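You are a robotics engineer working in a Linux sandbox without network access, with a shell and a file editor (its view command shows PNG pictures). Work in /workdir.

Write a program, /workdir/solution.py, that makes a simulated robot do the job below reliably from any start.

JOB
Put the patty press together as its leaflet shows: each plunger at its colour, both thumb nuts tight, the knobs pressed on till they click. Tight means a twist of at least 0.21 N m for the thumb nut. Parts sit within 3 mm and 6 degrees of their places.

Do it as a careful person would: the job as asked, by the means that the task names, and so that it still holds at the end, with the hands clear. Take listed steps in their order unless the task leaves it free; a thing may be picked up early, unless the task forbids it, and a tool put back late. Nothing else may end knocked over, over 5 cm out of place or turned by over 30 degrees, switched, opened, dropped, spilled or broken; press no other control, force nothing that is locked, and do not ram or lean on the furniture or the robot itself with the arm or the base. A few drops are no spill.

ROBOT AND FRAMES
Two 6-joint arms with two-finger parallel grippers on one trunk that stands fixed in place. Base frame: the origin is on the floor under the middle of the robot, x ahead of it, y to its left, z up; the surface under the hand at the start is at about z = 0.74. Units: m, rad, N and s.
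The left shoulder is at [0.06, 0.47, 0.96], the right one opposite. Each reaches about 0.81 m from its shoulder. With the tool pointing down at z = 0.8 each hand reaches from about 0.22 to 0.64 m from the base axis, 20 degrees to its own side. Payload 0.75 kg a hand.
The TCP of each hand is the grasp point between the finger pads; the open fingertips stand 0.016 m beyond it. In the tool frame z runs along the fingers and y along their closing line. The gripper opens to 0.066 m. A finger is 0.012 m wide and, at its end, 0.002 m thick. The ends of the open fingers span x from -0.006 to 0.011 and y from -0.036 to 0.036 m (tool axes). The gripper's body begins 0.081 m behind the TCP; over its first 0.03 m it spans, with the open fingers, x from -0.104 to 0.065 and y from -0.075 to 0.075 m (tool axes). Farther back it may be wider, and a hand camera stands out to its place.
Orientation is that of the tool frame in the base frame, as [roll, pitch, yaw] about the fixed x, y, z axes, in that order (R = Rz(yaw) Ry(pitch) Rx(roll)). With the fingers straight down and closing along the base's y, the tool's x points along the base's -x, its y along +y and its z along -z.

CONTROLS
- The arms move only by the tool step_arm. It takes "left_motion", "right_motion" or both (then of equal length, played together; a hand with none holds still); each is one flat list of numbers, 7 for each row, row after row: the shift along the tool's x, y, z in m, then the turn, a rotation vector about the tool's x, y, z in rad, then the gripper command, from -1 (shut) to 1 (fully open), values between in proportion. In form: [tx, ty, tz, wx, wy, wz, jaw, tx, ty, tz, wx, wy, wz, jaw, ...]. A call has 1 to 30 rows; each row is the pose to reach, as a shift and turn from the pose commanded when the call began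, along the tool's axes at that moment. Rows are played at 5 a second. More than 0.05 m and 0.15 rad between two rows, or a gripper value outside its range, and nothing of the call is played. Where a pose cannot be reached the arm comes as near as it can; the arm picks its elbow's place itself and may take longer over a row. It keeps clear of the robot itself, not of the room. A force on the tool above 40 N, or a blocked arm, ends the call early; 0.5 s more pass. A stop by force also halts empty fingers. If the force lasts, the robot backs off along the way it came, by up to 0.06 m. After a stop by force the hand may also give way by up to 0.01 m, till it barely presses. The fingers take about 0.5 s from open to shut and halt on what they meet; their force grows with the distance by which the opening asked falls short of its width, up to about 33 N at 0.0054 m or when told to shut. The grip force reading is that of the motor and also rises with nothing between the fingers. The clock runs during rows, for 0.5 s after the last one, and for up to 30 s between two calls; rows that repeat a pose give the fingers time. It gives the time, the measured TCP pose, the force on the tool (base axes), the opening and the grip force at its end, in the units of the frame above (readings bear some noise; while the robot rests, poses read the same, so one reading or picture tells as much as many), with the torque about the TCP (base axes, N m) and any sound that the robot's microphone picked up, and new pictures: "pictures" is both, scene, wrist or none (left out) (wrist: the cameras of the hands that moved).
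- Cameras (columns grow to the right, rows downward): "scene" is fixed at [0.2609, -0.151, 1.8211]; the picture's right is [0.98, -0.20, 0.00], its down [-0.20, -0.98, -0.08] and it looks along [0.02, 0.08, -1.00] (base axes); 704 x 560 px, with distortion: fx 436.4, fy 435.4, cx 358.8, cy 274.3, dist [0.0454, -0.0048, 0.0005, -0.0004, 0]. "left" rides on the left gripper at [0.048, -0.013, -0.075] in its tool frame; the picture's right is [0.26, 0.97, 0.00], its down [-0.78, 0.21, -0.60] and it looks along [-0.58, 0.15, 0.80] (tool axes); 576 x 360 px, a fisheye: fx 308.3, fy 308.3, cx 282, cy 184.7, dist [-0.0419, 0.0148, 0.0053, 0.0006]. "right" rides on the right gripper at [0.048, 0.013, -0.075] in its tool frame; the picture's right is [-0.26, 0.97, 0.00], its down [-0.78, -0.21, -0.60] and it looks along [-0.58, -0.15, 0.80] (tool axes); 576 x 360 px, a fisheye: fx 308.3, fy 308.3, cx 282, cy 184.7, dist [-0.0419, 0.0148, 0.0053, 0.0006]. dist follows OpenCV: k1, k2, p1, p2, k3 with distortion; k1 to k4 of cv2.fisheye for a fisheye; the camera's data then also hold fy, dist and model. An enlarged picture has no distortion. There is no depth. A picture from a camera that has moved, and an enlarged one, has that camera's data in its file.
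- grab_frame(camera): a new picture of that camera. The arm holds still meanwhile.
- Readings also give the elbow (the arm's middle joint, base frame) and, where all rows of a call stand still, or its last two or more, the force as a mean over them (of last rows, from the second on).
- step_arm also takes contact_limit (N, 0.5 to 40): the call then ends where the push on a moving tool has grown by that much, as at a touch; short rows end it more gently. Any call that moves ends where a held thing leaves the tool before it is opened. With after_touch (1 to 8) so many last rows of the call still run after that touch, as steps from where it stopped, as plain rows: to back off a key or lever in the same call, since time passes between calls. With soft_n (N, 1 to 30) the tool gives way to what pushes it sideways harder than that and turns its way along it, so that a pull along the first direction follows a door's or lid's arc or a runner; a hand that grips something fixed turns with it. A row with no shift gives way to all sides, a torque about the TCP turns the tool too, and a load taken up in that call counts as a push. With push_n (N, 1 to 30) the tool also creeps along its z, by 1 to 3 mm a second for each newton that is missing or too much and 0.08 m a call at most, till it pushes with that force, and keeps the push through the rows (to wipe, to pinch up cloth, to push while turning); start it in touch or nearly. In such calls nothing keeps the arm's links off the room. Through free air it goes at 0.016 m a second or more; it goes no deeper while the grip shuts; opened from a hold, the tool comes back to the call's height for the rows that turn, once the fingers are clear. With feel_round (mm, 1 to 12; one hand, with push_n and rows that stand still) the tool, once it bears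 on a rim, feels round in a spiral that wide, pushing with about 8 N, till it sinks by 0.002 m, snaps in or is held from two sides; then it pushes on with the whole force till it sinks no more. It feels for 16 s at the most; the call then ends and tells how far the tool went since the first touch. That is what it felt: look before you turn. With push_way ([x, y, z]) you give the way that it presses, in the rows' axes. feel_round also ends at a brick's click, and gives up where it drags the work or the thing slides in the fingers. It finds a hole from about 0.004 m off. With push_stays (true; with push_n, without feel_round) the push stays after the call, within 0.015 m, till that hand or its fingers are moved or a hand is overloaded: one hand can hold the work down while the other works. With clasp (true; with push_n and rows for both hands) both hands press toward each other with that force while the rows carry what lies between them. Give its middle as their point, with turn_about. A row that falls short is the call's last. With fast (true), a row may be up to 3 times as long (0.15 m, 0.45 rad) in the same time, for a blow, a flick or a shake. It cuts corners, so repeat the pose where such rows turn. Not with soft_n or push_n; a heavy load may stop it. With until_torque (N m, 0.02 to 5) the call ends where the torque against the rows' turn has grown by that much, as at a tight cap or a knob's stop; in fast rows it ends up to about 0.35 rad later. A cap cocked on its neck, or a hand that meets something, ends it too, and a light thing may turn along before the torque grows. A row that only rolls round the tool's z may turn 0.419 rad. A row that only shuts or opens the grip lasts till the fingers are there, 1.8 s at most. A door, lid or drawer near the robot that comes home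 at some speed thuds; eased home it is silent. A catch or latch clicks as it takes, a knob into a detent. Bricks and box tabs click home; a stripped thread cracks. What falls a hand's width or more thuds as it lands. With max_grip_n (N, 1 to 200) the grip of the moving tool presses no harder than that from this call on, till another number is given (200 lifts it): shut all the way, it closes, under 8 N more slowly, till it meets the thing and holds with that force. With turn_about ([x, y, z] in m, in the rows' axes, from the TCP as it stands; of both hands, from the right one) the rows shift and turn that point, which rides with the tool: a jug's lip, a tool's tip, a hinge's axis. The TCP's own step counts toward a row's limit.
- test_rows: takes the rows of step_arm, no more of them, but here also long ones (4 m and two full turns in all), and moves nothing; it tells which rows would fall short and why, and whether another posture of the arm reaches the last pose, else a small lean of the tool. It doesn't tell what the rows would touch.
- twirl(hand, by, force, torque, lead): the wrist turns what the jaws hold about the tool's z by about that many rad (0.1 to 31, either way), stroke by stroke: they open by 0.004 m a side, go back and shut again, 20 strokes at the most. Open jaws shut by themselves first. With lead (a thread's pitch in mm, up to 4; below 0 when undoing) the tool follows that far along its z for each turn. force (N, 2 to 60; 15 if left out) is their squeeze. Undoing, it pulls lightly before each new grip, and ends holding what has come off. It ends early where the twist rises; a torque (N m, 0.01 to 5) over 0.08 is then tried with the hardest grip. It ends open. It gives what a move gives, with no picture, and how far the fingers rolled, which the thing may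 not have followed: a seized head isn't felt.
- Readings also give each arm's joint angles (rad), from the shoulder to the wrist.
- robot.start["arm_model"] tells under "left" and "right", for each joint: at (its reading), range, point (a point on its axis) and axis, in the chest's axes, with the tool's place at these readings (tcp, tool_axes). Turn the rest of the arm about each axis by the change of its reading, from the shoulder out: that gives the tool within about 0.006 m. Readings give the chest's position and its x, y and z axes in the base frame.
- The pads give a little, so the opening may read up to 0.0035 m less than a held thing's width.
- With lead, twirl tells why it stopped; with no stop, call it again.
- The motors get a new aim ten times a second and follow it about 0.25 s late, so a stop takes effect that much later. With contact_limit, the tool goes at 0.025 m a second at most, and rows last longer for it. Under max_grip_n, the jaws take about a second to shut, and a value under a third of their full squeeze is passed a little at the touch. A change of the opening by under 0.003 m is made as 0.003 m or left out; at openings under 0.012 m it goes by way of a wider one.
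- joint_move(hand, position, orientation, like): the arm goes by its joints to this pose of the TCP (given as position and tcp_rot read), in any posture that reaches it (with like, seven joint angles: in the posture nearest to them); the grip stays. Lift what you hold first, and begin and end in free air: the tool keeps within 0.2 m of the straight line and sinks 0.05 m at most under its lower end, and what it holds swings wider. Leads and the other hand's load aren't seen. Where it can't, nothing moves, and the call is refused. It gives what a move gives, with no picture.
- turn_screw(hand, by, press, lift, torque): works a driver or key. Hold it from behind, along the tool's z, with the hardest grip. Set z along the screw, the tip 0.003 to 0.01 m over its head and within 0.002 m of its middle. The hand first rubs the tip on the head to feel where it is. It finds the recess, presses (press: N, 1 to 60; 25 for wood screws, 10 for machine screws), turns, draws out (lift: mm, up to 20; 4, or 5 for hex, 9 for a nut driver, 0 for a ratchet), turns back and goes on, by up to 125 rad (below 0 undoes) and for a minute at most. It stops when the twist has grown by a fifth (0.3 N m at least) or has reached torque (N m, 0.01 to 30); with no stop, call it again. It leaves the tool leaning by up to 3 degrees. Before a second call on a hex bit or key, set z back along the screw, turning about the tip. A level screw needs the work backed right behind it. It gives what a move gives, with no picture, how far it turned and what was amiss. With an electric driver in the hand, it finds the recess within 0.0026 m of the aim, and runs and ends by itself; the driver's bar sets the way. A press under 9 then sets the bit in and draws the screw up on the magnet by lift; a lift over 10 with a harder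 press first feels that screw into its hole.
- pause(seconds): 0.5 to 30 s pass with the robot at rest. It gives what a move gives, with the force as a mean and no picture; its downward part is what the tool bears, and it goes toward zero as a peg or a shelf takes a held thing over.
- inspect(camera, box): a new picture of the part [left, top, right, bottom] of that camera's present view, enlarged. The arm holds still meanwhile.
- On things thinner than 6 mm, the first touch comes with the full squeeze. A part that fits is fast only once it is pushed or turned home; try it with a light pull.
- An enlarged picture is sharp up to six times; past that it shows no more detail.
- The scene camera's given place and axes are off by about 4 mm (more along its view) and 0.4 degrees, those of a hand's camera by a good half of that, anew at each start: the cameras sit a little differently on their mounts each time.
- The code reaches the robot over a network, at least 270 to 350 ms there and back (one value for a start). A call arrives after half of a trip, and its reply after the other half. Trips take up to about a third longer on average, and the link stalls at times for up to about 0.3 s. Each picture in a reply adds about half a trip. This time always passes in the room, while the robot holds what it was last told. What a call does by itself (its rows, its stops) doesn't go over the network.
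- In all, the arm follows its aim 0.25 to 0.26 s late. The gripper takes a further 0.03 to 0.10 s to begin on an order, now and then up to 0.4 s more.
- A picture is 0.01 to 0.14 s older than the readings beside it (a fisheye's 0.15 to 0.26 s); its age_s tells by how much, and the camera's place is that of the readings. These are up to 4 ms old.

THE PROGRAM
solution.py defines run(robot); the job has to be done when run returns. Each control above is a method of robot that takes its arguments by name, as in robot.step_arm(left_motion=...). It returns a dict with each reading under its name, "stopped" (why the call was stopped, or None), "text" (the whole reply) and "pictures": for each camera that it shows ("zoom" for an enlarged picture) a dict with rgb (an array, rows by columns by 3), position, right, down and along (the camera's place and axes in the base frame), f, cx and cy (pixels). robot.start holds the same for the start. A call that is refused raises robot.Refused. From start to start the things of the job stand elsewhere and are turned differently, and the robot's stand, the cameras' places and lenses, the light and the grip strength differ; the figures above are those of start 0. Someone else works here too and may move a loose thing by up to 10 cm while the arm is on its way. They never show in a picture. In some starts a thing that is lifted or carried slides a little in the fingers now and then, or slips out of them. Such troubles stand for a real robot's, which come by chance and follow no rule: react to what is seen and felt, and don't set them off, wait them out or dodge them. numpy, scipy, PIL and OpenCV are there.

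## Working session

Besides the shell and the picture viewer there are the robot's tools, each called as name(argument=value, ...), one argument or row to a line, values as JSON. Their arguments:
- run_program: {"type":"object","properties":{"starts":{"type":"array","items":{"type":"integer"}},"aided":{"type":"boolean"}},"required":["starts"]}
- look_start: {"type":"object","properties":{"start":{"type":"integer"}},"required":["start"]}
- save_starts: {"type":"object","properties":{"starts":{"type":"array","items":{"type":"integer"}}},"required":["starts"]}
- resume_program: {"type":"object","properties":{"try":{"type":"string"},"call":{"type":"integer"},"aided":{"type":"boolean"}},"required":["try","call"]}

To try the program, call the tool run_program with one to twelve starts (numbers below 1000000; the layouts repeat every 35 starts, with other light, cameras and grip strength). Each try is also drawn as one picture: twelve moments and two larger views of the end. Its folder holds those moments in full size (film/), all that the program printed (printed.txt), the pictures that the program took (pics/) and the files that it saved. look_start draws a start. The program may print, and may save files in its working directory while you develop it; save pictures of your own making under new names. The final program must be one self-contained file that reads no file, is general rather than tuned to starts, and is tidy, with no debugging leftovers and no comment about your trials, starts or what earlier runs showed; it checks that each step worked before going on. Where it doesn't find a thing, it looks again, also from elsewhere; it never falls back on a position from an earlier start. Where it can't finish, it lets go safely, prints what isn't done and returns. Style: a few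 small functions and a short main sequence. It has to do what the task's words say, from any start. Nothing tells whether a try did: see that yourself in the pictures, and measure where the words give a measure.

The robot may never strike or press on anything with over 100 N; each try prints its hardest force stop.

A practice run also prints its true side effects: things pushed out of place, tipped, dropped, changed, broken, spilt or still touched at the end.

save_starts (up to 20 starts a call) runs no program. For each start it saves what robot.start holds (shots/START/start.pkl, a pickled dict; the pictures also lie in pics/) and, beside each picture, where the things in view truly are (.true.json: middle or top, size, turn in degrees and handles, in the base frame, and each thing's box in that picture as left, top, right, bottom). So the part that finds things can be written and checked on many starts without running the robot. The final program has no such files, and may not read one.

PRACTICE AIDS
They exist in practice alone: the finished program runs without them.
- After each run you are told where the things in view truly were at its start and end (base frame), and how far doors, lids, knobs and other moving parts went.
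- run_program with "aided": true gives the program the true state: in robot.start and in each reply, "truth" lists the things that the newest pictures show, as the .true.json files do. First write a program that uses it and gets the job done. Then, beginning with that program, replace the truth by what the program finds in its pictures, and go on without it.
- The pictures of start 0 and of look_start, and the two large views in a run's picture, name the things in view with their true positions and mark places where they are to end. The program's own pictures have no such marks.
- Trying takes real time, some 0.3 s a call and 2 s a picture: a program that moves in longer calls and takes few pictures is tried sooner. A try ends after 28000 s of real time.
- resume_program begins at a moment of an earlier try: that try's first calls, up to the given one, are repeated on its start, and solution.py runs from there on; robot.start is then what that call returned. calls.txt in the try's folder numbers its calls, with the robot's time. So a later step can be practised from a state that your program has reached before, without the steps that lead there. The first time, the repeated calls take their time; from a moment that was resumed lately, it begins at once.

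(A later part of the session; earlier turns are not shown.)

```bash
cd /workdir && cat src/g_sight* src/h_bench*
```

```text
# ---------------------------------------------------------------- what a hand's camera tells

DRIFT = np.diag(np.square([0.002, 0.002, 0.002, 0.005, 0.005, 0.005] + [0.002] * 3))
SLIDE = np.array([2.5 * MM, 0.7 * MM, 2.5 * MM, 0.7 * DEG, 3 * DEG, 0.7 * DEG])
REACHES = ((3, 2, 2), (6, 4, 3, 2), (13, 8, 5, 3, 2))
TURNED = grid(0, 0, 0, *[(8 * DEG, 1.33 * DEG)] * 3)


class Sight:
    """A hand camera's picture, tied to the arm's belief of where its tool is."""

    def __init__(self, arm, picture):
        self.arm, self.picture = arm, View(picture, arm.wood)
        self.mount, arm.wood = inv(arm.reading) @ self.picture.frame, self.picture.wood

    @property
    def view(self):
        shift = np.median([np.zeros(3), *self.arm.lens_shifts, *self.arm.lens_shifts], axis=0)
        self.picture.frame = self.arm.tool @ shifted(self.mount, shift)
        return self.picture

    def hiders(self):
        arm = self.arm
        if arm.held:
            arm.held.frame = arm.tool @ arm.grip
        return arm.fingers(arm.tool, arm.width)

    def find_mount(self):
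        """Learns from the fingertips how far the camera sits off its nominal place."""
        tool, fingers = self.arm.tool, self.hiders()
        tips = [Part('tip', 'black', finger.frame) for finger in fingers]
        fit = Fit([self.view], tips, [], tool[:3, 3], [2 * MM] * 3 + [0] * 3, (12, 8, 5, 3, 2))
        if fit.support.min() > 0.5:
            self.arm.lens_shifts.append((inv(fit.motion @ tool) @ self.view.frame - self.mount)[:3, 3])
        log('mount', fit.support, (inv(fit.motion @ tool) @ self.view.frame - self.mount)[:3, 3] * 1e3)  # dev

    def find_grip(self):
        """Measures how the held part sits in the fingers, through which it may have slid down; tells if it was seen."""
        def trial(drop, reaches):
            guess = part.at(shifted(part.frame, -drop * UP))
            fit = Fit([self.view], [guess], fingers + [guess], carry(arm.tool, PINCH), spread, reaches)
            score = fit.support @ fit.seen / (fit.seen.sum() + 30) - 0.01 * fit.amounts @ fit.amounts - 0.04 * (drop > 0)
            return score, fit, fit.motion @ guess.frame
        arm, part = self.arm, self.arm.held
        spread = np.kron(np.eye(2), arm.tool[:3, :3]) * SLIDE
        before = arm.grip
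        for drops in (np.arange(0, arm.slack + 4 * MM, 4 * MM), [0]):
            fingers = self.hiders()
            _, fit, frame = max((trial(*way) for way in product(drops, REACHES)), key=lambda entry: entry[0])
            arm.grip = inv(arm.tool) @ frame
        log('grip', str(part), fit.quality, fit.seen, gap(arm.tool @ before, arm.tool @ arm.grip) * ([1e3] * 3 + [1 / DEG] * 3))  # dev
        if fit.quality < 0.4:
            arm.grip = before
        return fit.quality >= 0.4

    def correct(self, motion):
        """Shares a motion of the map in the picture out among the arm's errors; gives their gain."""
        arm, seen = self.arm, inv(motion) @ self.arm.tool
        for _ in range(2):
            slopes = self.slopes()
            gain = arm.doubt @ slopes.T @ inv(slopes @ arm.doubt @ slopes.T)
            arm.error = arm.error + gain @ gap(arm.tool, seen)
        return gain

    def slopes(self):
        return np.c_[jacobian(self.arm.shoulder, self.arm.joints + self.arm.error[:6]), np.eye(6)[:, :3]]

    def locate(self, things, wide=False):
        """Corrects the arm's error so that the map lies on the picture; gives how well each thing was seen."""
        arm, marks = self.arm, [thing for thing in things if thing is not self.arm.held]
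        before, tool = arm.error, arm.tool
        moved = 1.0 if arm.seen_at is None else min(1.0, 0.05 + norm(arm.joints - arm.seen_at))
        arm.doubt = arm.doubt + moved * DRIFT
        if wide:
            self.correct(best_guess(self.view, marks, self.hiders() + things, self.view.eye, TURNED))
        for reaches in ((14, 8, 5), (4, 2, 2)):
            prior = self.slopes() @ arm.doubt @ self.slopes().T
            fit = Fit([self.view], marks, self.hiders() + things, arm.tool[:3, 3], np.linalg.cholesky(prior), reaches)
            gain = self.correct(fit.motion)
        log('locate', arm.side, fit.quality, fit.seen.sum(), gap(tool, arm.tool) * ([1e3] * 3 + [1 / DEG] * 3), np.sqrt(np.diag(fit.doubt)) * ([1e3] * 3 + [1 / DEG] * 3))  # dev
        if fit.quality < 0.35:
            arm.error = before
            return None
        kept = np.eye(9) - gain @ self.slopes()
        arm.doubt, arm.seen_at = kept @ arm.doubt @ kept.T + gain @ fit.doubt @ gain.T, arm.joints
        return {mark: support for mark, support, seen in zip(marks, fit.support, fit.seen) if seen > 25}

    def refit(self, part, things):
        """Moves a part's place on the map to where the picture shows it; tells how well it was seen."""
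        before = part.frame
        quality = settle([self.view], part, self.hiders() + things, (10, 6, 3, 2)).quality
        log('refit', str(part), quality, gap(before, part.frame) * ([1e3] * 3 + [1 / DEG] * 3))  # dev
        if quality < 0.4:
            part.frame = before
        return quality
# ---------------------------------------------------------------- the bench: the map and both arms

# where a hand looks round from: its reach, its swing from the way to the base, its lean and its spin
OUTLOOKS = [(0.4, 0, 0.17, 0), (0.5, 0, 0.35, 0.6), (0.52, 0, 0.1, -0.6), (0.5, 0.4, 0.1, 0), (0.3, 0.6, 0, 0), (0.3, -0.2, 0, 0)]
# where to try beside a seat: along the camera's line of sight, in which it judges worst, and across it
PECKS = MM * np.array([(0, 0), (0, 0), (-1.5, 0), (1.5, 0), (0, 1.4), (0, -1.4), (-3, 0), (3, 0),
                       (-1.6, 2), (1.6, -2), (-1.6, -2), (1.6, 2)])
OVER_ALL = TABLE + 0.155


def centred(frame, guide):
    """The frame, shifted level till it stands over the middle of another part's top."""
    return shifted(frame, (carry(guide.frame, guide.height * UP) - frame[:3, 3]) * (1, 1, 0))


def steps_down(rim):
    """The heights by which a part goes home from a rim, in short steps at first."""
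    return [aim for aim in np.r_[rim - 3 * MM, np.arange(rim - 7 * MM, 0, -12 * MM)] if aim > 1.5 * MM] + [-1.5 * MM]


def holds(arm, part):
    return arm.opening == 0 and abs(arm.width - GRIPS[part.kind].width + 1.5 * MM) < 4 * MM


class Bench(Body):
    def __init__(self, robot):
        super().__init__(robot)
        self.base, self.parts, self.bare = None, [], []
        self.foreign = Foreign(np.zeros(Plan.xy.shape[:2], bool))

    @property
    def things(self):
        return [self.base] + self.parts

    @property
    def loose(self):
        return [part for part in self.parts if not part.fitted]

    def cloud(self, *without):
        return np.r_[cloud_of([thing for thing in self.things if thing not in without]), self.foreign.cloud, STAND]

    def rest_pose(self, arm):
        place = np.array([0.28, np.sign(arm.shoulder[1]) * 0.6, 1.04])
        return grasp_pose(place, np.arctan2(*(place - arm.shoulder)[1::-1]), 0)

    def travel(self, arm, end, look=False):
        """Takes a hand over everything to a pose."""
        return self.glide([arm], [route(arm, end, self.cloud(arm.held))], look)

    def resting(self, arm):
        return self.base is None or norm(gap(arm.tool, self.rest_pose(arm))[:3]) < 0.05

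    def park(self, but=()):
        """Takes the hands out of the way; a joint move there puts a stopped arm's command right again."""
        for arm in self.arms:
            if arm not in but and not self.resting(arm):
                self.travel(arm, self.rest_pose(arm))
            if arm not in but and arm.jolted:
                self.joint_move(arm, self.rest_pose(arm))

    def overview(self):
        """Enlarged pictures of the whole working area from above."""
        self.park()
        whole = View(self.robot.grab_frame(camera='scene')['pictures']['scene'])
        xs, ys = (np.linspace(low, high, count) for low, high, count in zip(*AREA, (3, 5)))
        views = []
        for x, y in product(zip(xs - 0.01, xs[1:] + 0.01), zip(ys - 0.01, ys[1:] + 0.01)):
            pixels = np.clip(whole.project(np.array(list(product(x, y, (TABLE, TABLE + 0.05))))), 0, whole.size)
            box = np.r_[pixels.min(0), pixels.max(0)].astype(int)
            if (box[2:] - box[:2]).min() > 30:
                views.append(View(self.robot.inspect(camera='scene', box=box.tolist())['pictures']['zoom'], whole.wood))
        return Plan(views)

    def survey(self):
        """Maps the base, the loose parts, the bare table and other people's things; the hands seek what is lacking."""
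        plan = self.overview()
        self.base = self.base or find_base(plan)
        if self.base is None:
            raise Missed('the base is not in sight')
        self.parts = [part for part in self.parts if part.fitted or settle(plan.views, part, self.things).quality > 0.5]
        log('survey kept', len(self.parts))  # dev
        self.parts += find_parts(plan, self.things, self.foreign)
        self.bare = plan.xy[::12, ::12][band_mean(plan.likeness('wood', 0), 0, 45)[::12, ::12] > 0.85]
        log('survey', len(self.parts), self.base.place, [(str(p), tilt_of(p.frame) / DEG, p.place * 1e3) for p in self.loose if tilt_of(p.frame) > .1 or p.place[2] > TABLE + .005])  # dev
        note('map', self.things)  # dev
        for arm, outlook in product(self.arms, OUTLOOKS):
            if len(self.parts) < ALL_PARTS and (sight := self.look_round(arm, *outlook)).found:
                self.parts += find_parts(Plan([sight.view]), self.things + sight.hiders(), self.foreign)
                log('search', len(self.parts))  # dev
        if len(self.parts) == ALL_PARTS or not self.foreign.cells.any():
            self.foreign = Foreign(foreign_cells(plan, self.things))

    def look(self, arm, reply):
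        """Takes in a hand's picture: how it holds its part, and where it truly is."""
        sight = Sight(arm, reply['pictures'][arm.side])
        if arm.held is None:
            sight.find_mount()
        elif not holds(arm, arm.held):
            raise Missed(f'the {arm.held} is not in the hand')
        else:
            arm.grip_seen = sight.find_grip()
        sight.found = sight.locate(self.things, arm.seen_at is None) or sight.locate(self.things, True)
        note('sight', sight, self.things)  # dev
        return sight

    def look_round(self, arm, reach, swing, lean, spin):
        heading = np.arctan2(*(self.base.place - arm.shoulder)[1::-1]) + swing * np.sign(arm.shoulder[1])
        place = np.r_[arm.shoulder[:2] + reach * turn(UP * heading)[:2, 0], TABLE + 0.19]
        self.park(but=[arm])
        return self.look(arm, self.travel(arm, grasp_pose(place, heading + spin, lean), look=True))

    def find_feet(self):
        """Lets each arm learn its errors from a few looks at the base."""
        for arm in self.arms:
            for outlook in OUTLOOKS[:3] if arm.seen_at is None else ():
                self.look_round(arm, *outlook)

    def approach(self, part, team):
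        """Finds a part again with each hand's camera and brings the open fingers round it."""
        def tools(clear=None):
            ends = [part.frame @ inv(grip) for grip in grips]
            return ends if clear is None else [arm.drawn_in(backed(end, way_out(part, part.frame, end) + clear))
                                               for arm, end in zip(arms, ends)]

        def find(arm, reply):
            if self.look(arm, reply).refit(part, self.things) < 0.4:
                raise Missed(f'the {part} is not where it was')
        arms, grips = [hold.arm for hold in team], [inv(hold.tool) @ part.frame for hold in team]
        self.park(but=arms)
        for index, arm in enumerate(arms):
            arm.opening, arm.aim = GRIPS[part.kind].opening, tools()[index]
            find(arm, self.travel(arm, tools(4 * MM + HOVER)[index], look=True))
        reply = self.move(arms, tools(4 * MM), look=True)
        for arm in arms:
            find(arm, reply)
        self.align(arms, tools(3 * MM), 1.2 * MM)
        self.play(arms, line_paths(arms, tools(), 4 * MM))
        if any(norm(gap(arm.tool, end)[:3]) > 5 * MM for arm, end in zip(arms, tools())):
            raise Missed(f'the fingers met something beside the {part}')
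        self.align(arms, tools(), 1.2 * MM)

    def pinch(self, arms, part):
        self.set_jaws(arms, 0.0)
        log('closed', [arm.width * 1e3 for arm in arms])  # dev
        if not all(holds(arm, part) for arm in arms):
            raise Missed(f'the fingers missed the {part}')

    def grasp(self, arms, part):
        self.pinch(arms, part)
        part.origin = part.frame
        for arm in arms:
            arm.held, arm.grip = part, inv(arm.tool) @ part.frame

    def over(self, arms, goal, height):
        """The poses of the tools that hold the part this high over its goal."""
        return [arm.drawn_in(shifted(goal @ inv(arm.grip), height * UP)) for arm in arms]

    def height_over(self, arms, goal):
        return max((arm.tool @ arm.grip - goal)[2, 3] for arm in arms)

    def bring(self, arms, goal, height):
        """Takes the held part to a height over its goal, minding that it may slide down on the way; gives the last reply."""
        self.move(arms, [shifted(arm.tool, 20 * MM * UP) for arm in arms])
        if len(arms) == 1:
            extra = max(0, arms[0].slack - HOVER)
            reply = self.travel(arms[0], self.over(arms, goal, height + extra)[0], look=True)
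            if not extra:
                return reply
            self.look(arms[0], reply)
        else:
            self.move(arms, [shifted(arm.tool, (OVER_ALL - (arm.tool @ arm.grip)[2, 3]) * UP) for arm in arms])
            self.move(arms, self.over(arms, goal, OVER_ALL - goal[2, 3]))
        return self.move(arms, self.over(arms, goal, height), look=True)

    def lower(self, arms, goal, aims):
        """Lowers the held part through some heights over its goal till it stays behind; gives the height that is left."""
        for aim in aims:
            self.play(arms, line_paths(arms, self.over(arms, goal, aim), 3 * MM))
            left = self.height_over(arms, goal)
            log('lower', aim * 1e3, [gap(goal, arm.tool @ arm.grip)[:3] * 1e3 for arm in arms])  # dev
            if left - aim > 4 * MM:
                break
        return left

    def wiggle(self, arms, goal):
        """Leads the held part round in small circles while pressing it lightly down; gives the height that is left."""
        height, angles = self.height_over(arms, goal), np.arange(23) * 36 * DEG
        radii = np.interp(angles, np.array([0, 2, 10, 13, 20, 22]) * 36 * DEG, np.array([0, 1.2, 1.5, 2.5, 2.5, 0]) * MM)
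        rows = [self.over(arms, shifted(goal, radius * turn(UP * angle)[:, 0]), height) for radius, angle in zip(radii, angles)]
        self.play(arms, [[arm.joints_for(row[index]) for row in rows] for index, arm in enumerate(arms)], [-4 * UP] * len(rows))
        log('wiggle', height * 1e3, [gap(goal, arm.tool @ arm.grip)[:3] * 1e3 for arm in arms])  # dev
        return self.height_over(arms, goal)

    def insert(self, arms, goal, entry, guided, guide=None):
        """Lowers the held part onto its goal, trying beside it where it stays higher than guided; gives its frame."""
        left, reply = entry, self.bring(arms, goal, entry + HOVER)
        for along, across in PECKS:
            sights = [self.look(arm, reply) for arm in arms]
            if not any(arm.grip_seen for arm in arms):
                raise Missed(f'the {arms[0].held} has shifted in the fingers')
            if guide:
                sights[0].refit(guide, self.things)
                goal = centred(goal, guide)
            reply = self.move(arms, self.over(arms, goal, left + 7 * MM), look=True)
            for arm, end in zip(arms, self.over(arms, goal, 0)):
                self.look(arm, reply)
                arm.aim = end
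            closing = arms[0].tool[:3, 1]
            aim = shifted(goal, along * np.cross(UP, closing) + across * closing)
            self.align(arms, self.over(arms, aim, left + 4 * MM))
            note('aligned', self)  # dev
            left = self.lower(arms, aim, steps_down(left))
            if left >= guided:
                left = self.lower(arms, aim, steps_down(self.wiggle(arms, aim)))
            if left < guided:
                return shifted(aim, left * UP)
            reply = self.move(arms, [shifted(arm.tool, 12 * MM * UP) for arm in arms], look=True)
        raise Missed(f'the {arms[0].held} does not go on')

    def set_down(self, arms, goal):
        """Takes the held part to a place on the table, and feels for the table from as high as the part may hang."""
        reply = self.bring(arms, goal, HOVER)
        for arm in arms:
            self.look(arm, reply)
        height = max(6 * MM + arm.slack * (not arm.grip_seen) for arm in arms)
        self.align(arms, self.over(arms, goal, height), 1.2 * MM)
        self.lower(arms, goal, np.arange(height - 4 * MM, -9 * MM, -3 * MM))
        return goal

    def let_go(self, arms, part):
        """Opens the fingers and backs them off the part; gives the last reply."""
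        self.set_jaws(arms, GRIPS[part.kind].opening)
        for arm in arms:
            arm.held, arm.load = None, 0.0
        return self.move(arms, [backed(arm.tool, way_out(part, part.frame, arm.tool) + 14 * MM) for arm in arms], look=True)

    def clear_hands(self):
        """Puts back what the hands still hold and lifts them off the work; they shun their last aims from now on."""
        arms = [arm for arm in self.arms if arm.held and holds(arm, arm.held)]
        if arms:
            with suppress(Missed):
                arms[0].held.frame = self.set_down(arms, arms[0].held.origin)
        for arm in self.arms:
            if not self.resting(arm):
                arm.shunned += [arm.aim] * (arm.aim is not None)
                arm.held, arm.load, arm.aim = None, 0.0, None
                self.set_jaws([arm], min(WIDEST, max(arm.width + 10 * MM, arm.opening)))
                self.move([arm], [backed(arm.tool, 40 * MM)])
```

```bash
cd /workdir && cat src/i_job*; cat dev/build.sh dev/sm.py dev/rec.py
```

```text
# ---------------------------------------------------------------- the job

# kind: the heights (mm over the table) of its foot when it is home, meets its first guide and is safely guided
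SEATS = {'disc': (14, 22, 17.5), 'ring': (14, 29, 22), 'plunger': (29, 56, 46), 'spacer': (14, 97, 70), 'bar': (69, 133, 75),
         'nut': (81, 97, 92), 'knob': (123, 133, 129)}
PLACES = {'spacer': POSTS, 'bar': (0,), 'nut': POSTS}
GUIDES = {'ring': 'disc', 'plunger': 'ring', 'knob': 'plunger'}
PITCH, TIGHT, CLICK, AWKWARD = 1.25 * MM, 0.25, 'snap', 10
Leg = namedtuple('Leg', 'cost part team seated')
NO_LEG = Leg(np.inf, None, [], False)


def fitted_at(bench, kind, frame):
    return next((part for part in bench.parts
                 if part.fitted and part.kind == kind and norm(gap(part.frame, frame)[:2]) < 0.02), None)


def seat_of(bench, kind, y):
    """Where a part's foot belongs."""
    seat = bench.base.frame @ pose((0, y * MM, SEATS[kind][0] * MM))
    guide = fitted_at(bench, GUIDES.get(kind), seat)
    return centred(seat, guide) if guide else seat


def free_spots(bench, part, *arms):
    """Places on bare table to set a part down at, the handiest for these arms first."""
    def distance(spot):
        return max(norm(spot - arm.shoulder[:2]) for arm in arms)
    cloud, spots = bench.cloud(part)[:, :2], []
    for spot in sorted(bench.bare, key=lambda spot: abs(distance(spot) - 0.4) + 0.5 * norm(spot - bench.base.place[:2])):
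        if norm(cloud - spot, axis=1).min() > 0.05 and all(norm(spot - other) > 0.05 for other in spots):
            spots.append(spot)
    return [np.r_[spot, TABLE] for spot in spots if distance(spot) < 0.72][:20]


def nearest_arm(bench, place):
    return min(bench.arms, key=lambda arm: norm(place - arm.shoulder))


def cheapest(legs):
    return min(legs, key=lambda leg: leg.cost, default=NO_LEG)


def seating_leg(bench, part, seat, cloud):
    """The next leg of an upright part's way: straight to its seat, or else to a spot from where that is easier."""
    home, entry, _ = np.array(SEATS[part.kind]) * MM
    starts = {arm: Stances(arm, part, part.frame, cloud) for arm in bench.arms}
    ends = {arm: (Strokes if part.kind == 'nut' else Stances)(arm, part, seat, cloud, entry - home + 8 * MM) for arm in bench.arms}
    holds = [best_hold(starts[arm], ends[arm]) for arm in bench.arms]
    if part.kind == 'bar':
        return Leg(max(hold.cost for hold in holds), part, holds, True)
    legs = [Leg(hold.cost, part, [hold], True) for hold in holds]
    for first, second in product(bench.arms, repeat=2):
        toll = 2 + 4 * part.moves
        if best_hold(starts[first], starts[first]).cost / 2 + best_hold(ends[second], ends[second]).cost / 2 + toll < cheapest(legs).cost - 1:
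            for spot in free_spots(bench, part, first, second):
                hold = best_hold(starts[first], Stances(first, part, pose(spot), cloud))
                if hold.cost + toll < cheapest(legs).cost:
                    onward = best_hold(Stances(second, part, pose(spot), cloud), ends[second])
                    legs.append(Leg(hold.cost + toll + onward.cost, part, [hold], False))
    return cheapest(legs)


def righting_leg(bench, part, cloud):
    """The next leg of a fallen part's way, a quarter turn at a time, to standing upright on a free spot."""
    legs = []
    for arm in bench.arms:
        start = Stances(arm, part, part.frame, cloud)
        for spot in free_spots(bench, part, arm)[:6] if best_hold(start, start).arm else ():
            rests = [(0, Stances(arm, part, pose(spot), cloud))]
            for tilt in RESTS[part.kind]:
                trials = [part.resting(tilt, yaw, spot) for yaw in HEADINGS[::3 if tilt < 180 else 36]]
                stances = [Stances(arm, part, trial.frame, cloud) for trial in trials if clearance([trial], cloud) > 10 * MM]
                rests += [(min(best_hold(stance, rest).cost + cost + 4 for cost, rest in rests), stance) for stance in stances]
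            holds = [(cost, best_hold(start, rest)) for cost, rest in rests if cost < cheapest(legs).cost]
            legs += [Leg(hold.cost + cost, part, [hold], False) for cost, hold in holds]
    return cheapest(legs)


def best_leg(bench, part, seat, cloud):
    return seating_leg(bench, part, seat, cloud) if tilt_of(part.frame) < 0.5 else righting_leg(bench, part, cloud)


def aside_leg(bench, part):
    """A leg that takes a part to a free spot within easy reach."""
    legs, cloud = [], bench.cloud(part)
    for arm in bench.arms:
        start = Stances(arm, part, part.frame, cloud)
        spots = [spot for spot in free_spots(bench, part, arm) if norm(spot - part.place) > 0.08]
        for spot in spots if best_hold(start, start).arm else ():
            hold = best_hold(start, Stances(arm, part, pose(spot), cloud))
            legs.append(Leg(hold.cost, part, [hold], False))
    return cheapest(legs)


def clearing_leg(bench, part, seat):
    """A leg that takes a neighbour, which bars the way to a part, somewhere else."""
    legs = []
    for other in sorted(bench.loose, key=lambda other: norm(other.place - part.place))[1:5]:
        if other.kind != 'bar' and other.moves < 2 and norm(other.place - part.place) < 0.2:
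            leg = aside_leg(bench, other)
            legs.append(leg._replace(cost=leg.cost + 3 + best_leg(bench, part, seat, bench.cloud(part, other)).cost))
    return cheapest(legs)


def pairings(bench, kind):
    """The empty seats of a kind with the loose parts that suit them; fallen parts come first, then the hardest."""
    seats = {y: seat_of(bench, kind, y) for y in PLACES.get(kind, PEGS)}
    seats = {y: seat for y, seat in seats.items() if not fitted_at(bench, kind, seat)}

    def strain(part, y):
        if part.tone in COLOURS and part.tone != bench.base.labels[PEGS.index(y)]:
            return np.inf
        return min(max(norm(spot - arm.shoulder) for spot in (part.place, seats[y][:3, 3])) for arm in bench.arms) ** 6
    options = [list(zip(parts, seats)) for parts in permutations([part for part in bench.loose if part.kind == kind], len(seats))]
    options = [pairs for pairs in options if sum(strain(*pair) for pair in pairs) < np.inf]
    if not options:
        raise Missed(f'a {kind} is missing')
    pairs = min(options, key=lambda pairs: sum(strain(*pair) for pair in pairs))
    return [(part, seats[y]) for part, y in sorted(pairs, key=lambda pair: -strain(*pair) - tilt_of(pair[0].frame) - 50 * pair[0].place[2])]


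def cut_off(bench, kind):
    """The loose parts that would be much harder to pick up after a step of the leaflet than before it."""
    def effort(part, cloud):
        return min(best_hold(*[Stances(arm, part, part.frame, cloud)] * 2).cost for arm in bench.arms)
    before = bench.cloud(*bench.loose)
    after = np.r_[before, cloud_of([Part(kind, None, seat_of(bench, kind, y)) for y in PLACES.get(kind, PEGS)])]
    near = [part for part in bench.loose if part.kind not in (kind, 'bar') and not part.moves and overlap(part, bench.base, 0.14)]
    return [part for part in near if effort(part, after) > max(AWKWARD, effort(part, before) + 3)]


def options(bench, kind, pairs):
    """Legs that would serve a step, the most wanted first."""
    yield from (aside_leg(bench, part) for part in cut_off(bench, kind))
    yield from (best_leg(bench, part, seat, bench.cloud(part)) for part, seat in pairs)
    yield from (clearing_leg(bench, part, seat) for part, seat in pairs)


def next_leg(bench, kind):
    """What to carry next in a step of the leaflet, and how; None once all its seats are filled."""
    pairs, legs = pairings(bench, kind), []
    if not pairs:
        return None
    for leg in options(bench, kind, pairs):
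        legs.append(leg)
        if leg.cost < AWKWARD + 15 * (not leg.seated):
            break
    leg = cheapest(legs)
    if leg.cost == np.inf:
        raise Failed(f'no way was found to bring a {kind} to its place')
    log('plan', str(leg.part), leg.cost, [(hold.arm.side, np.arccos(-hold.tool[2, 2]) / DEG, np.arccos(-hold.end[2, 2]) / DEG, hold.arm.joints_for(hold.tool)[[2, 5]], hold.arm.joints_for(hold.end)[[2, 5]]) for hold in leg.team], 'relay' * (not leg.seated))  # dev
    return leg


def carry_out(bench, leg):
    """Takes a part along one leg of its way, and checks that it ends there."""
    part, arms = leg.part, [hold.arm for hold in leg.team]
    goal = leg.team[0].end @ inv(leg.team[0].tool) @ part.frame
    guide, (home, entry, guided) = fitted_at(bench, GUIDES.get(part.kind), goal), np.array(SEATS[part.kind]) * MM
    bench.approach(part, leg.team)
    bench.grasp(arms, part)
    bench.heard, part.moves = '', part.moves + 1
    try:
        reached = bench.insert(arms, goal, entry - home, guided - home, guide) if leg.seated else bench.set_down(arms, goal)
    finally:
        part.frame = goal
    note('state', bench)  # dev
    part.frame, part.fitted = reached if part.kind == 'nut' else shifted(reached, (goal - reached)[2, 3] * UP), leg.seated
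    part.fast = CLICK in bench.heard
    reply = bench.let_go(arms, part)
    quality = max([bench.look(arm, reply).refit(part, bench.things) for arm in arms])
    log('placed', str(part), gap(goal, reached)[:3] * 1e3, quality, truth_of(part.kind, goal))  # dev
    if quality < 0.3:
        part.fitted = part.fast
        raise Missed(f'the {part} is not where it was put')


def stance_at(bench, part, kind, frame, rise):
    """The best hand and pose to work on a part at a frame."""
    cloud = bench.cloud(part)
    stances = [kind(arm, part, frame, cloud, rise) for arm in bench.arms]
    hold, stance = min(((best_hold(stance, stance), stance) for stance in stances), key=lambda pair: pair[0].cost)
    if hold.arm is None:
        raise Failed(f'the {part} is out of reach')
    return hold, stance


def stroke(bench, arm, nut, start, span):
    """Grips the nut at a pose and turns it by span at most; gives the angle, and whether its twist ended the turn."""
    bench.pinch([arm], nut)
    try:
        bench.play([arm], line_paths([arm], [screwed(start, nut.frame, span)], 10 * MM, 0.12), until_torque=TIGHT)
        angle, tight = span, False
    except Twisted:
        angle, tight = -gap(start, arm.tool)[5], True
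    log('stroke', angle / DEG, tight, arm.torque, arm.width * 1e3, gap(screwed(start, nut.frame, angle), arm.tool)[:3] * 1e3, truth_of('nut', nut.frame))  # dev
    bench.set_jaws([arm], GRIPS['nut'].opening)
    return angle, tight


def tighten(bench, nut):
    """Runs a nut down its post till its twist stops the hand. It is fast once a fresh grip is soon stopped too."""
    seat = pose([*nut.place[:2], TABLE + SEATS['nut'][0] * MM], nut.frame[:3, :3])
    hold, strokes = stance_at(bench, nut, Strokes, seat, 9 * MM)
    arm, grip = hold.arm, inv(hold.tool) @ seat
    span = best_stroke([strokes.cost(screwed(hold.tool, seat, angle)) for angle in HEADINGS[:14]])[1]
    log('tighten', arm.side, -np.arcsin(hold.tool[2, 0]) / DEG, span / DEG, hold.cost)  # dev
    bench.approach(nut, [hold._replace(tool=nut.frame @ inv(grip))])
    turned, tight = 0.0, False
    while not tight and turned < 8 * 2 * np.pi:
        if turned:
            bench.play([arm], line_paths([arm], [nut.frame @ inv(grip)], 10 * MM, 0.12))
            bench.align([arm], [nut.frame @ inv(grip)], 1.2 * MM)
        angle, tight = stroke(bench, arm, nut, nut.frame @ inv(grip), span)
        turned += angle
        nut.frame = shifted(nut.frame, -min((nut.frame - seat)[2, 3], angle * PITCH / (2 * np.pi)) * UP)
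    bench.let_go([arm], nut)
    bench.park()
    nut.fast = not tight or (turned < 45 * DEG and (nut.frame - seat)[2, 3] < 3 * MM)
    if not tight:
        print('A nut was run down, but did not feel tight.')


def press_on(bench, knob):
    """Grips a knob that rests on its plunger and presses it down, ever harder till it clicks."""
    hold, _ = stance_at(bench, knob, Stances, knob.frame, 5 * MM)
    arm = hold.arm
    bench.approach(knob, [hold])
    bench.pinch([arm], knob)
    bench.heard, still = '', [arm.joints] * 2
    try:
        for force in range(4, 37, 4):
            if CLICK not in bench.heard:
                bench.play([arm], [still], [-force * UP] * 2)
                log('press', force, gap(arm.tool_at(still[0]), arm.tool)[:3] * 1e3, arm.width * 1e3, truth_of('knob', knob.frame))  # dev
    finally:
        knob.fast = CLICK in bench.heard
    bench.play([arm], [still])
    bench.let_go([arm], knob)
    if not knob.fast:
        raise Missed(f'the {knob} did not click')


def go_on(bench, kind):
    """Does the next thing in a step of the leaflet; tells whether there was one."""
    fasten = {'nut': tighten, 'knob': press_on}.get(kind)
    slack = [part for part in bench.parts if fasten and part.kind == kind and part.fitted and not part.fast]
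    note('state', bench)  # dev
    if slack:
        fasten(bench, slack[0])
    elif leg := next_leg(bench, kind):
        carry_out(bench, leg)
        if not leg.seated:
            bench.survey()
    return bool(slack or leg)


def fit_all(bench, kind):
    """Does one step of the leaflet, and starts it afresh from what is then seen whenever something goes amiss."""
    for attempt in range(7):
        try:
            if attempt:
                bench.clear_hands()
            bench.survey()
            bench.find_feet()
            if not all(go_on(bench, kind) for _ in range(16)):
                return
        except Missed as trouble:
            print(f'Looking again: {trouble}.')
            log('MISSED', trouble)  # dev
            note('state', bench)  # dev
            if sum('missing' in l for l in open('log.txt')) > 1: raise Failed('dev: missing twice')  # dev
    raise Failed(f'not every {kind} could be fitted')


def run(robot):
    robot = Rec(robot)  # dev
    bench, steps = Bench(robot), list(SEATS)
    try:
        while steps:
            fit_all(bench, steps[0])
            steps.pop(0)
        print('The patty press is put together.')
    except Failed as trouble:
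        print(f'Stopped, as {trouble}. Not done: {", ".join(steps)}.')
        with suppress(Missed):
            bench.clear_hands()
    with suppress(Missed):
        bench.park()
#!/bin/bash
# build.sh dev|final [extra file]
cd /workdir
if [ "$1" = final ]; then
python - <<'PY'
import glob,re
s='\n\n'.join(open(f).read().strip('\n')+'\n' for f in sorted(glob.glob('/workdir/src/[a-y]_*.py')))
s=''.join(l for l in s.splitlines(True) if not l.rstrip().endswith('# dev'))
open('/workdir/solution.py','w').write(s)
PY
else cat src/[a-y]_*.py dev/rec.py $2 > solution.py; fi
python -c "exec(open('/workdir/solution.py').read())"
import sys,re,glob,os
for pat in sys.argv[1:]:
  for d in sorted(glob.glob(f'/workdir/runs/{pat}')):
    out=[];pecks=0;q=1;strokes=[];heard=set()
    for l in open(d+'/log.txt'):
        w=l.split(); n,k=w[0],w[1] if len(w)>1 else ''
        if k=='plan': cur=re.match(r'\d+ plan ([a-z ]+) [\d.]+',l).group(1).split()[-1][:2]+'*'*('relay' in l); pecks=0; q=1; n0=n; last=1e9
        elif k=='lower':
            a=float(w[2]); pecks+=a>=last or last==1e9; last=a
        elif k=='refit': q=min(q,float(re.search(r' ([\d.]+) \[',l).group(1)))
        elif k=='placed': out.append(cur+(f'({pecks}@{n0})' if pecks>1 else '')+(f'[q{q}@{n0}]' if q<.5 else ''))
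        elif k=='MISSED': out.append(f'\n   !{n} '+' '.join(w[2:])+'\n   ')
        elif k=='stroke':
            strokes.append(float(w[2]))
            if w[3]=='True': out.append(f'T{sum(strokes):.0f}:{w[6][:-1]}'); strokes=[]
        elif k=='press': pf=w[2]; out=out[:-1] if out[-1].startswith('P') else out; out.append('P'+pf)
        elif k=='TEXT' and 'heard' in l: heard|=set(re.findall(r'heard: (\w+)',l))
        elif k=='search': out.append('S'+w[2])
    print(os.path.basename(d),' '.join(out),heard,re.findall(r'stops so far.{0,34}',open(d+'/log.txt').read())[-1:])
# ---- dev recorder ----
import pickle as _pk
import numpy as np
DEBUG = False
_REC = []
class Rec:
    def __init__(s, robot):
        s._r=robot; s.Refused=robot.Refused; s.start=robot.start; s._f=open('log.pkl','wb'); s.n=0; _REC[:]=[s]; s.last=robot.start
        s._dump('start',{},robot.start)
    def _dump(s,name,kw,r):
        _pk.dump((s.n,name,kw,r),s._f); s._f.flush(); s.n+=1
    def note(s,name,**kw):
        _pk.dump((s.n-1,'note:'+name,kw,None),s._f); s._f.flush()
    def __getattr__(s,name):
        def call(**kw):
            try: r=getattr(s._r,name)(**kw)
            except s.Refused as e:
                print('REFUSED',name,e); raise
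            s._dump(name,kw,r); s.last=r; s.truth=r.get("truth") or getattr(s,"truth",[]); return r
        return call
def _fmt(x):
    if isinstance(x,str): return x
    if isinstance(x,(int,np.integer)): return str(x)
    if isinstance(x,(float,np.floating)): return f'{x:.2f}'
    if isinstance(x,(list,tuple,np.ndarray)): return '['+' '.join(_fmt(y) for y in x)+']'
    return str(x)
def log(*a): print(_REC[0].n-1 if _REC else '',*[_fmt(x) for x in a],flush=True,file=open('log.txt','a'))
def _things(ts): return [(t.kind,t.tone,t.frame.copy(),t.labels,t.fitted) for t in ts]
def note(name,*a):
    if not _REC: return
    if name=='map': _REC[0].note(name,things=_things(a[0]))
    elif name=='sight':
        s,ts=a; arm=s.arm; f=s.hiders()
        _REC[0].note(name,side=arm.side,cam=s.view.frame.copy(),tool=arm.tool,things=_things(ts),fingers=_things(f),held=ts.index(arm.held) if arm.held else None,wood=s.picture.wood,error=arm.error.copy(),doubt=arm.doubt.copy(),grip=arm.grip,lens=list(arm.lens_shifts))
    elif name in('state','aligned'): _REC[0].note(name,state=_state(a[0]))
    else: _REC[0].note(name,args=a)
def _state(b):
    ts=b.things
    if b.base is None: return None
    return dict(things=_things(ts),more=[dict(fast=t.fast,moves=t.moves,origin=t.origin) for t in ts],bare=b.bare,foreign=np.packbits(b.foreign.cells),arms=[{**a.__dict__,'held':ts.index(a.held) if a.held else None} for a in b.arms])
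def restore(robot,st):
    b=Bench.__new__(Bench); b.robot=robot; b.heard=''; ts=[]
    for k,t,f,l,fit in st['things']: p=Part(k,t,f,l); p.fitted=fit; ts.append(p)
    for p,m in zip(ts,st.get('more',[])): p.__dict__.update(m)
    b.base,b.parts,b.bare=ts[0],ts[1:],st['bare']; b.arms=[]
    sh=Plan.xy.shape[:2]; b.foreign=Foreign(np.unpackbits(st["foreign"])[:sh[0]*sh[1]].reshape(sh)>0)
    for d in st['arms']:
        a=Arm.__new__(Arm); a.__dict__.update(d); a.held=None if d['held'] is None else ts[d['held']]; b.arms.append(a); [a.__dict__.setdefault(*x) for x in (("jolted",False),("grip_seen",False),("aim",None),("shunned",[]))]
    return b
def truth_of(kind,frame):
    T=[t for t in getattr(_REC[0],'truth',[]) if (kind in t['name'] and ('knob' in t['name'])==(kind=='knob'))]
    if not T: return ''
    t=min(T,key=lambda t:norm(np.array(t['centre'])-frame[:3,3]))
    return f"true {t['centre']} tilt {t['tilt']} yaw {t['yaw']}"
```

```bash
cd /workdir && dev/build.sh dev && cp -r src /tmp/src_v3b; ls runs | tail -5
```

```text
022_start8
022_start9
023_start10
023_start13
023_start6
```

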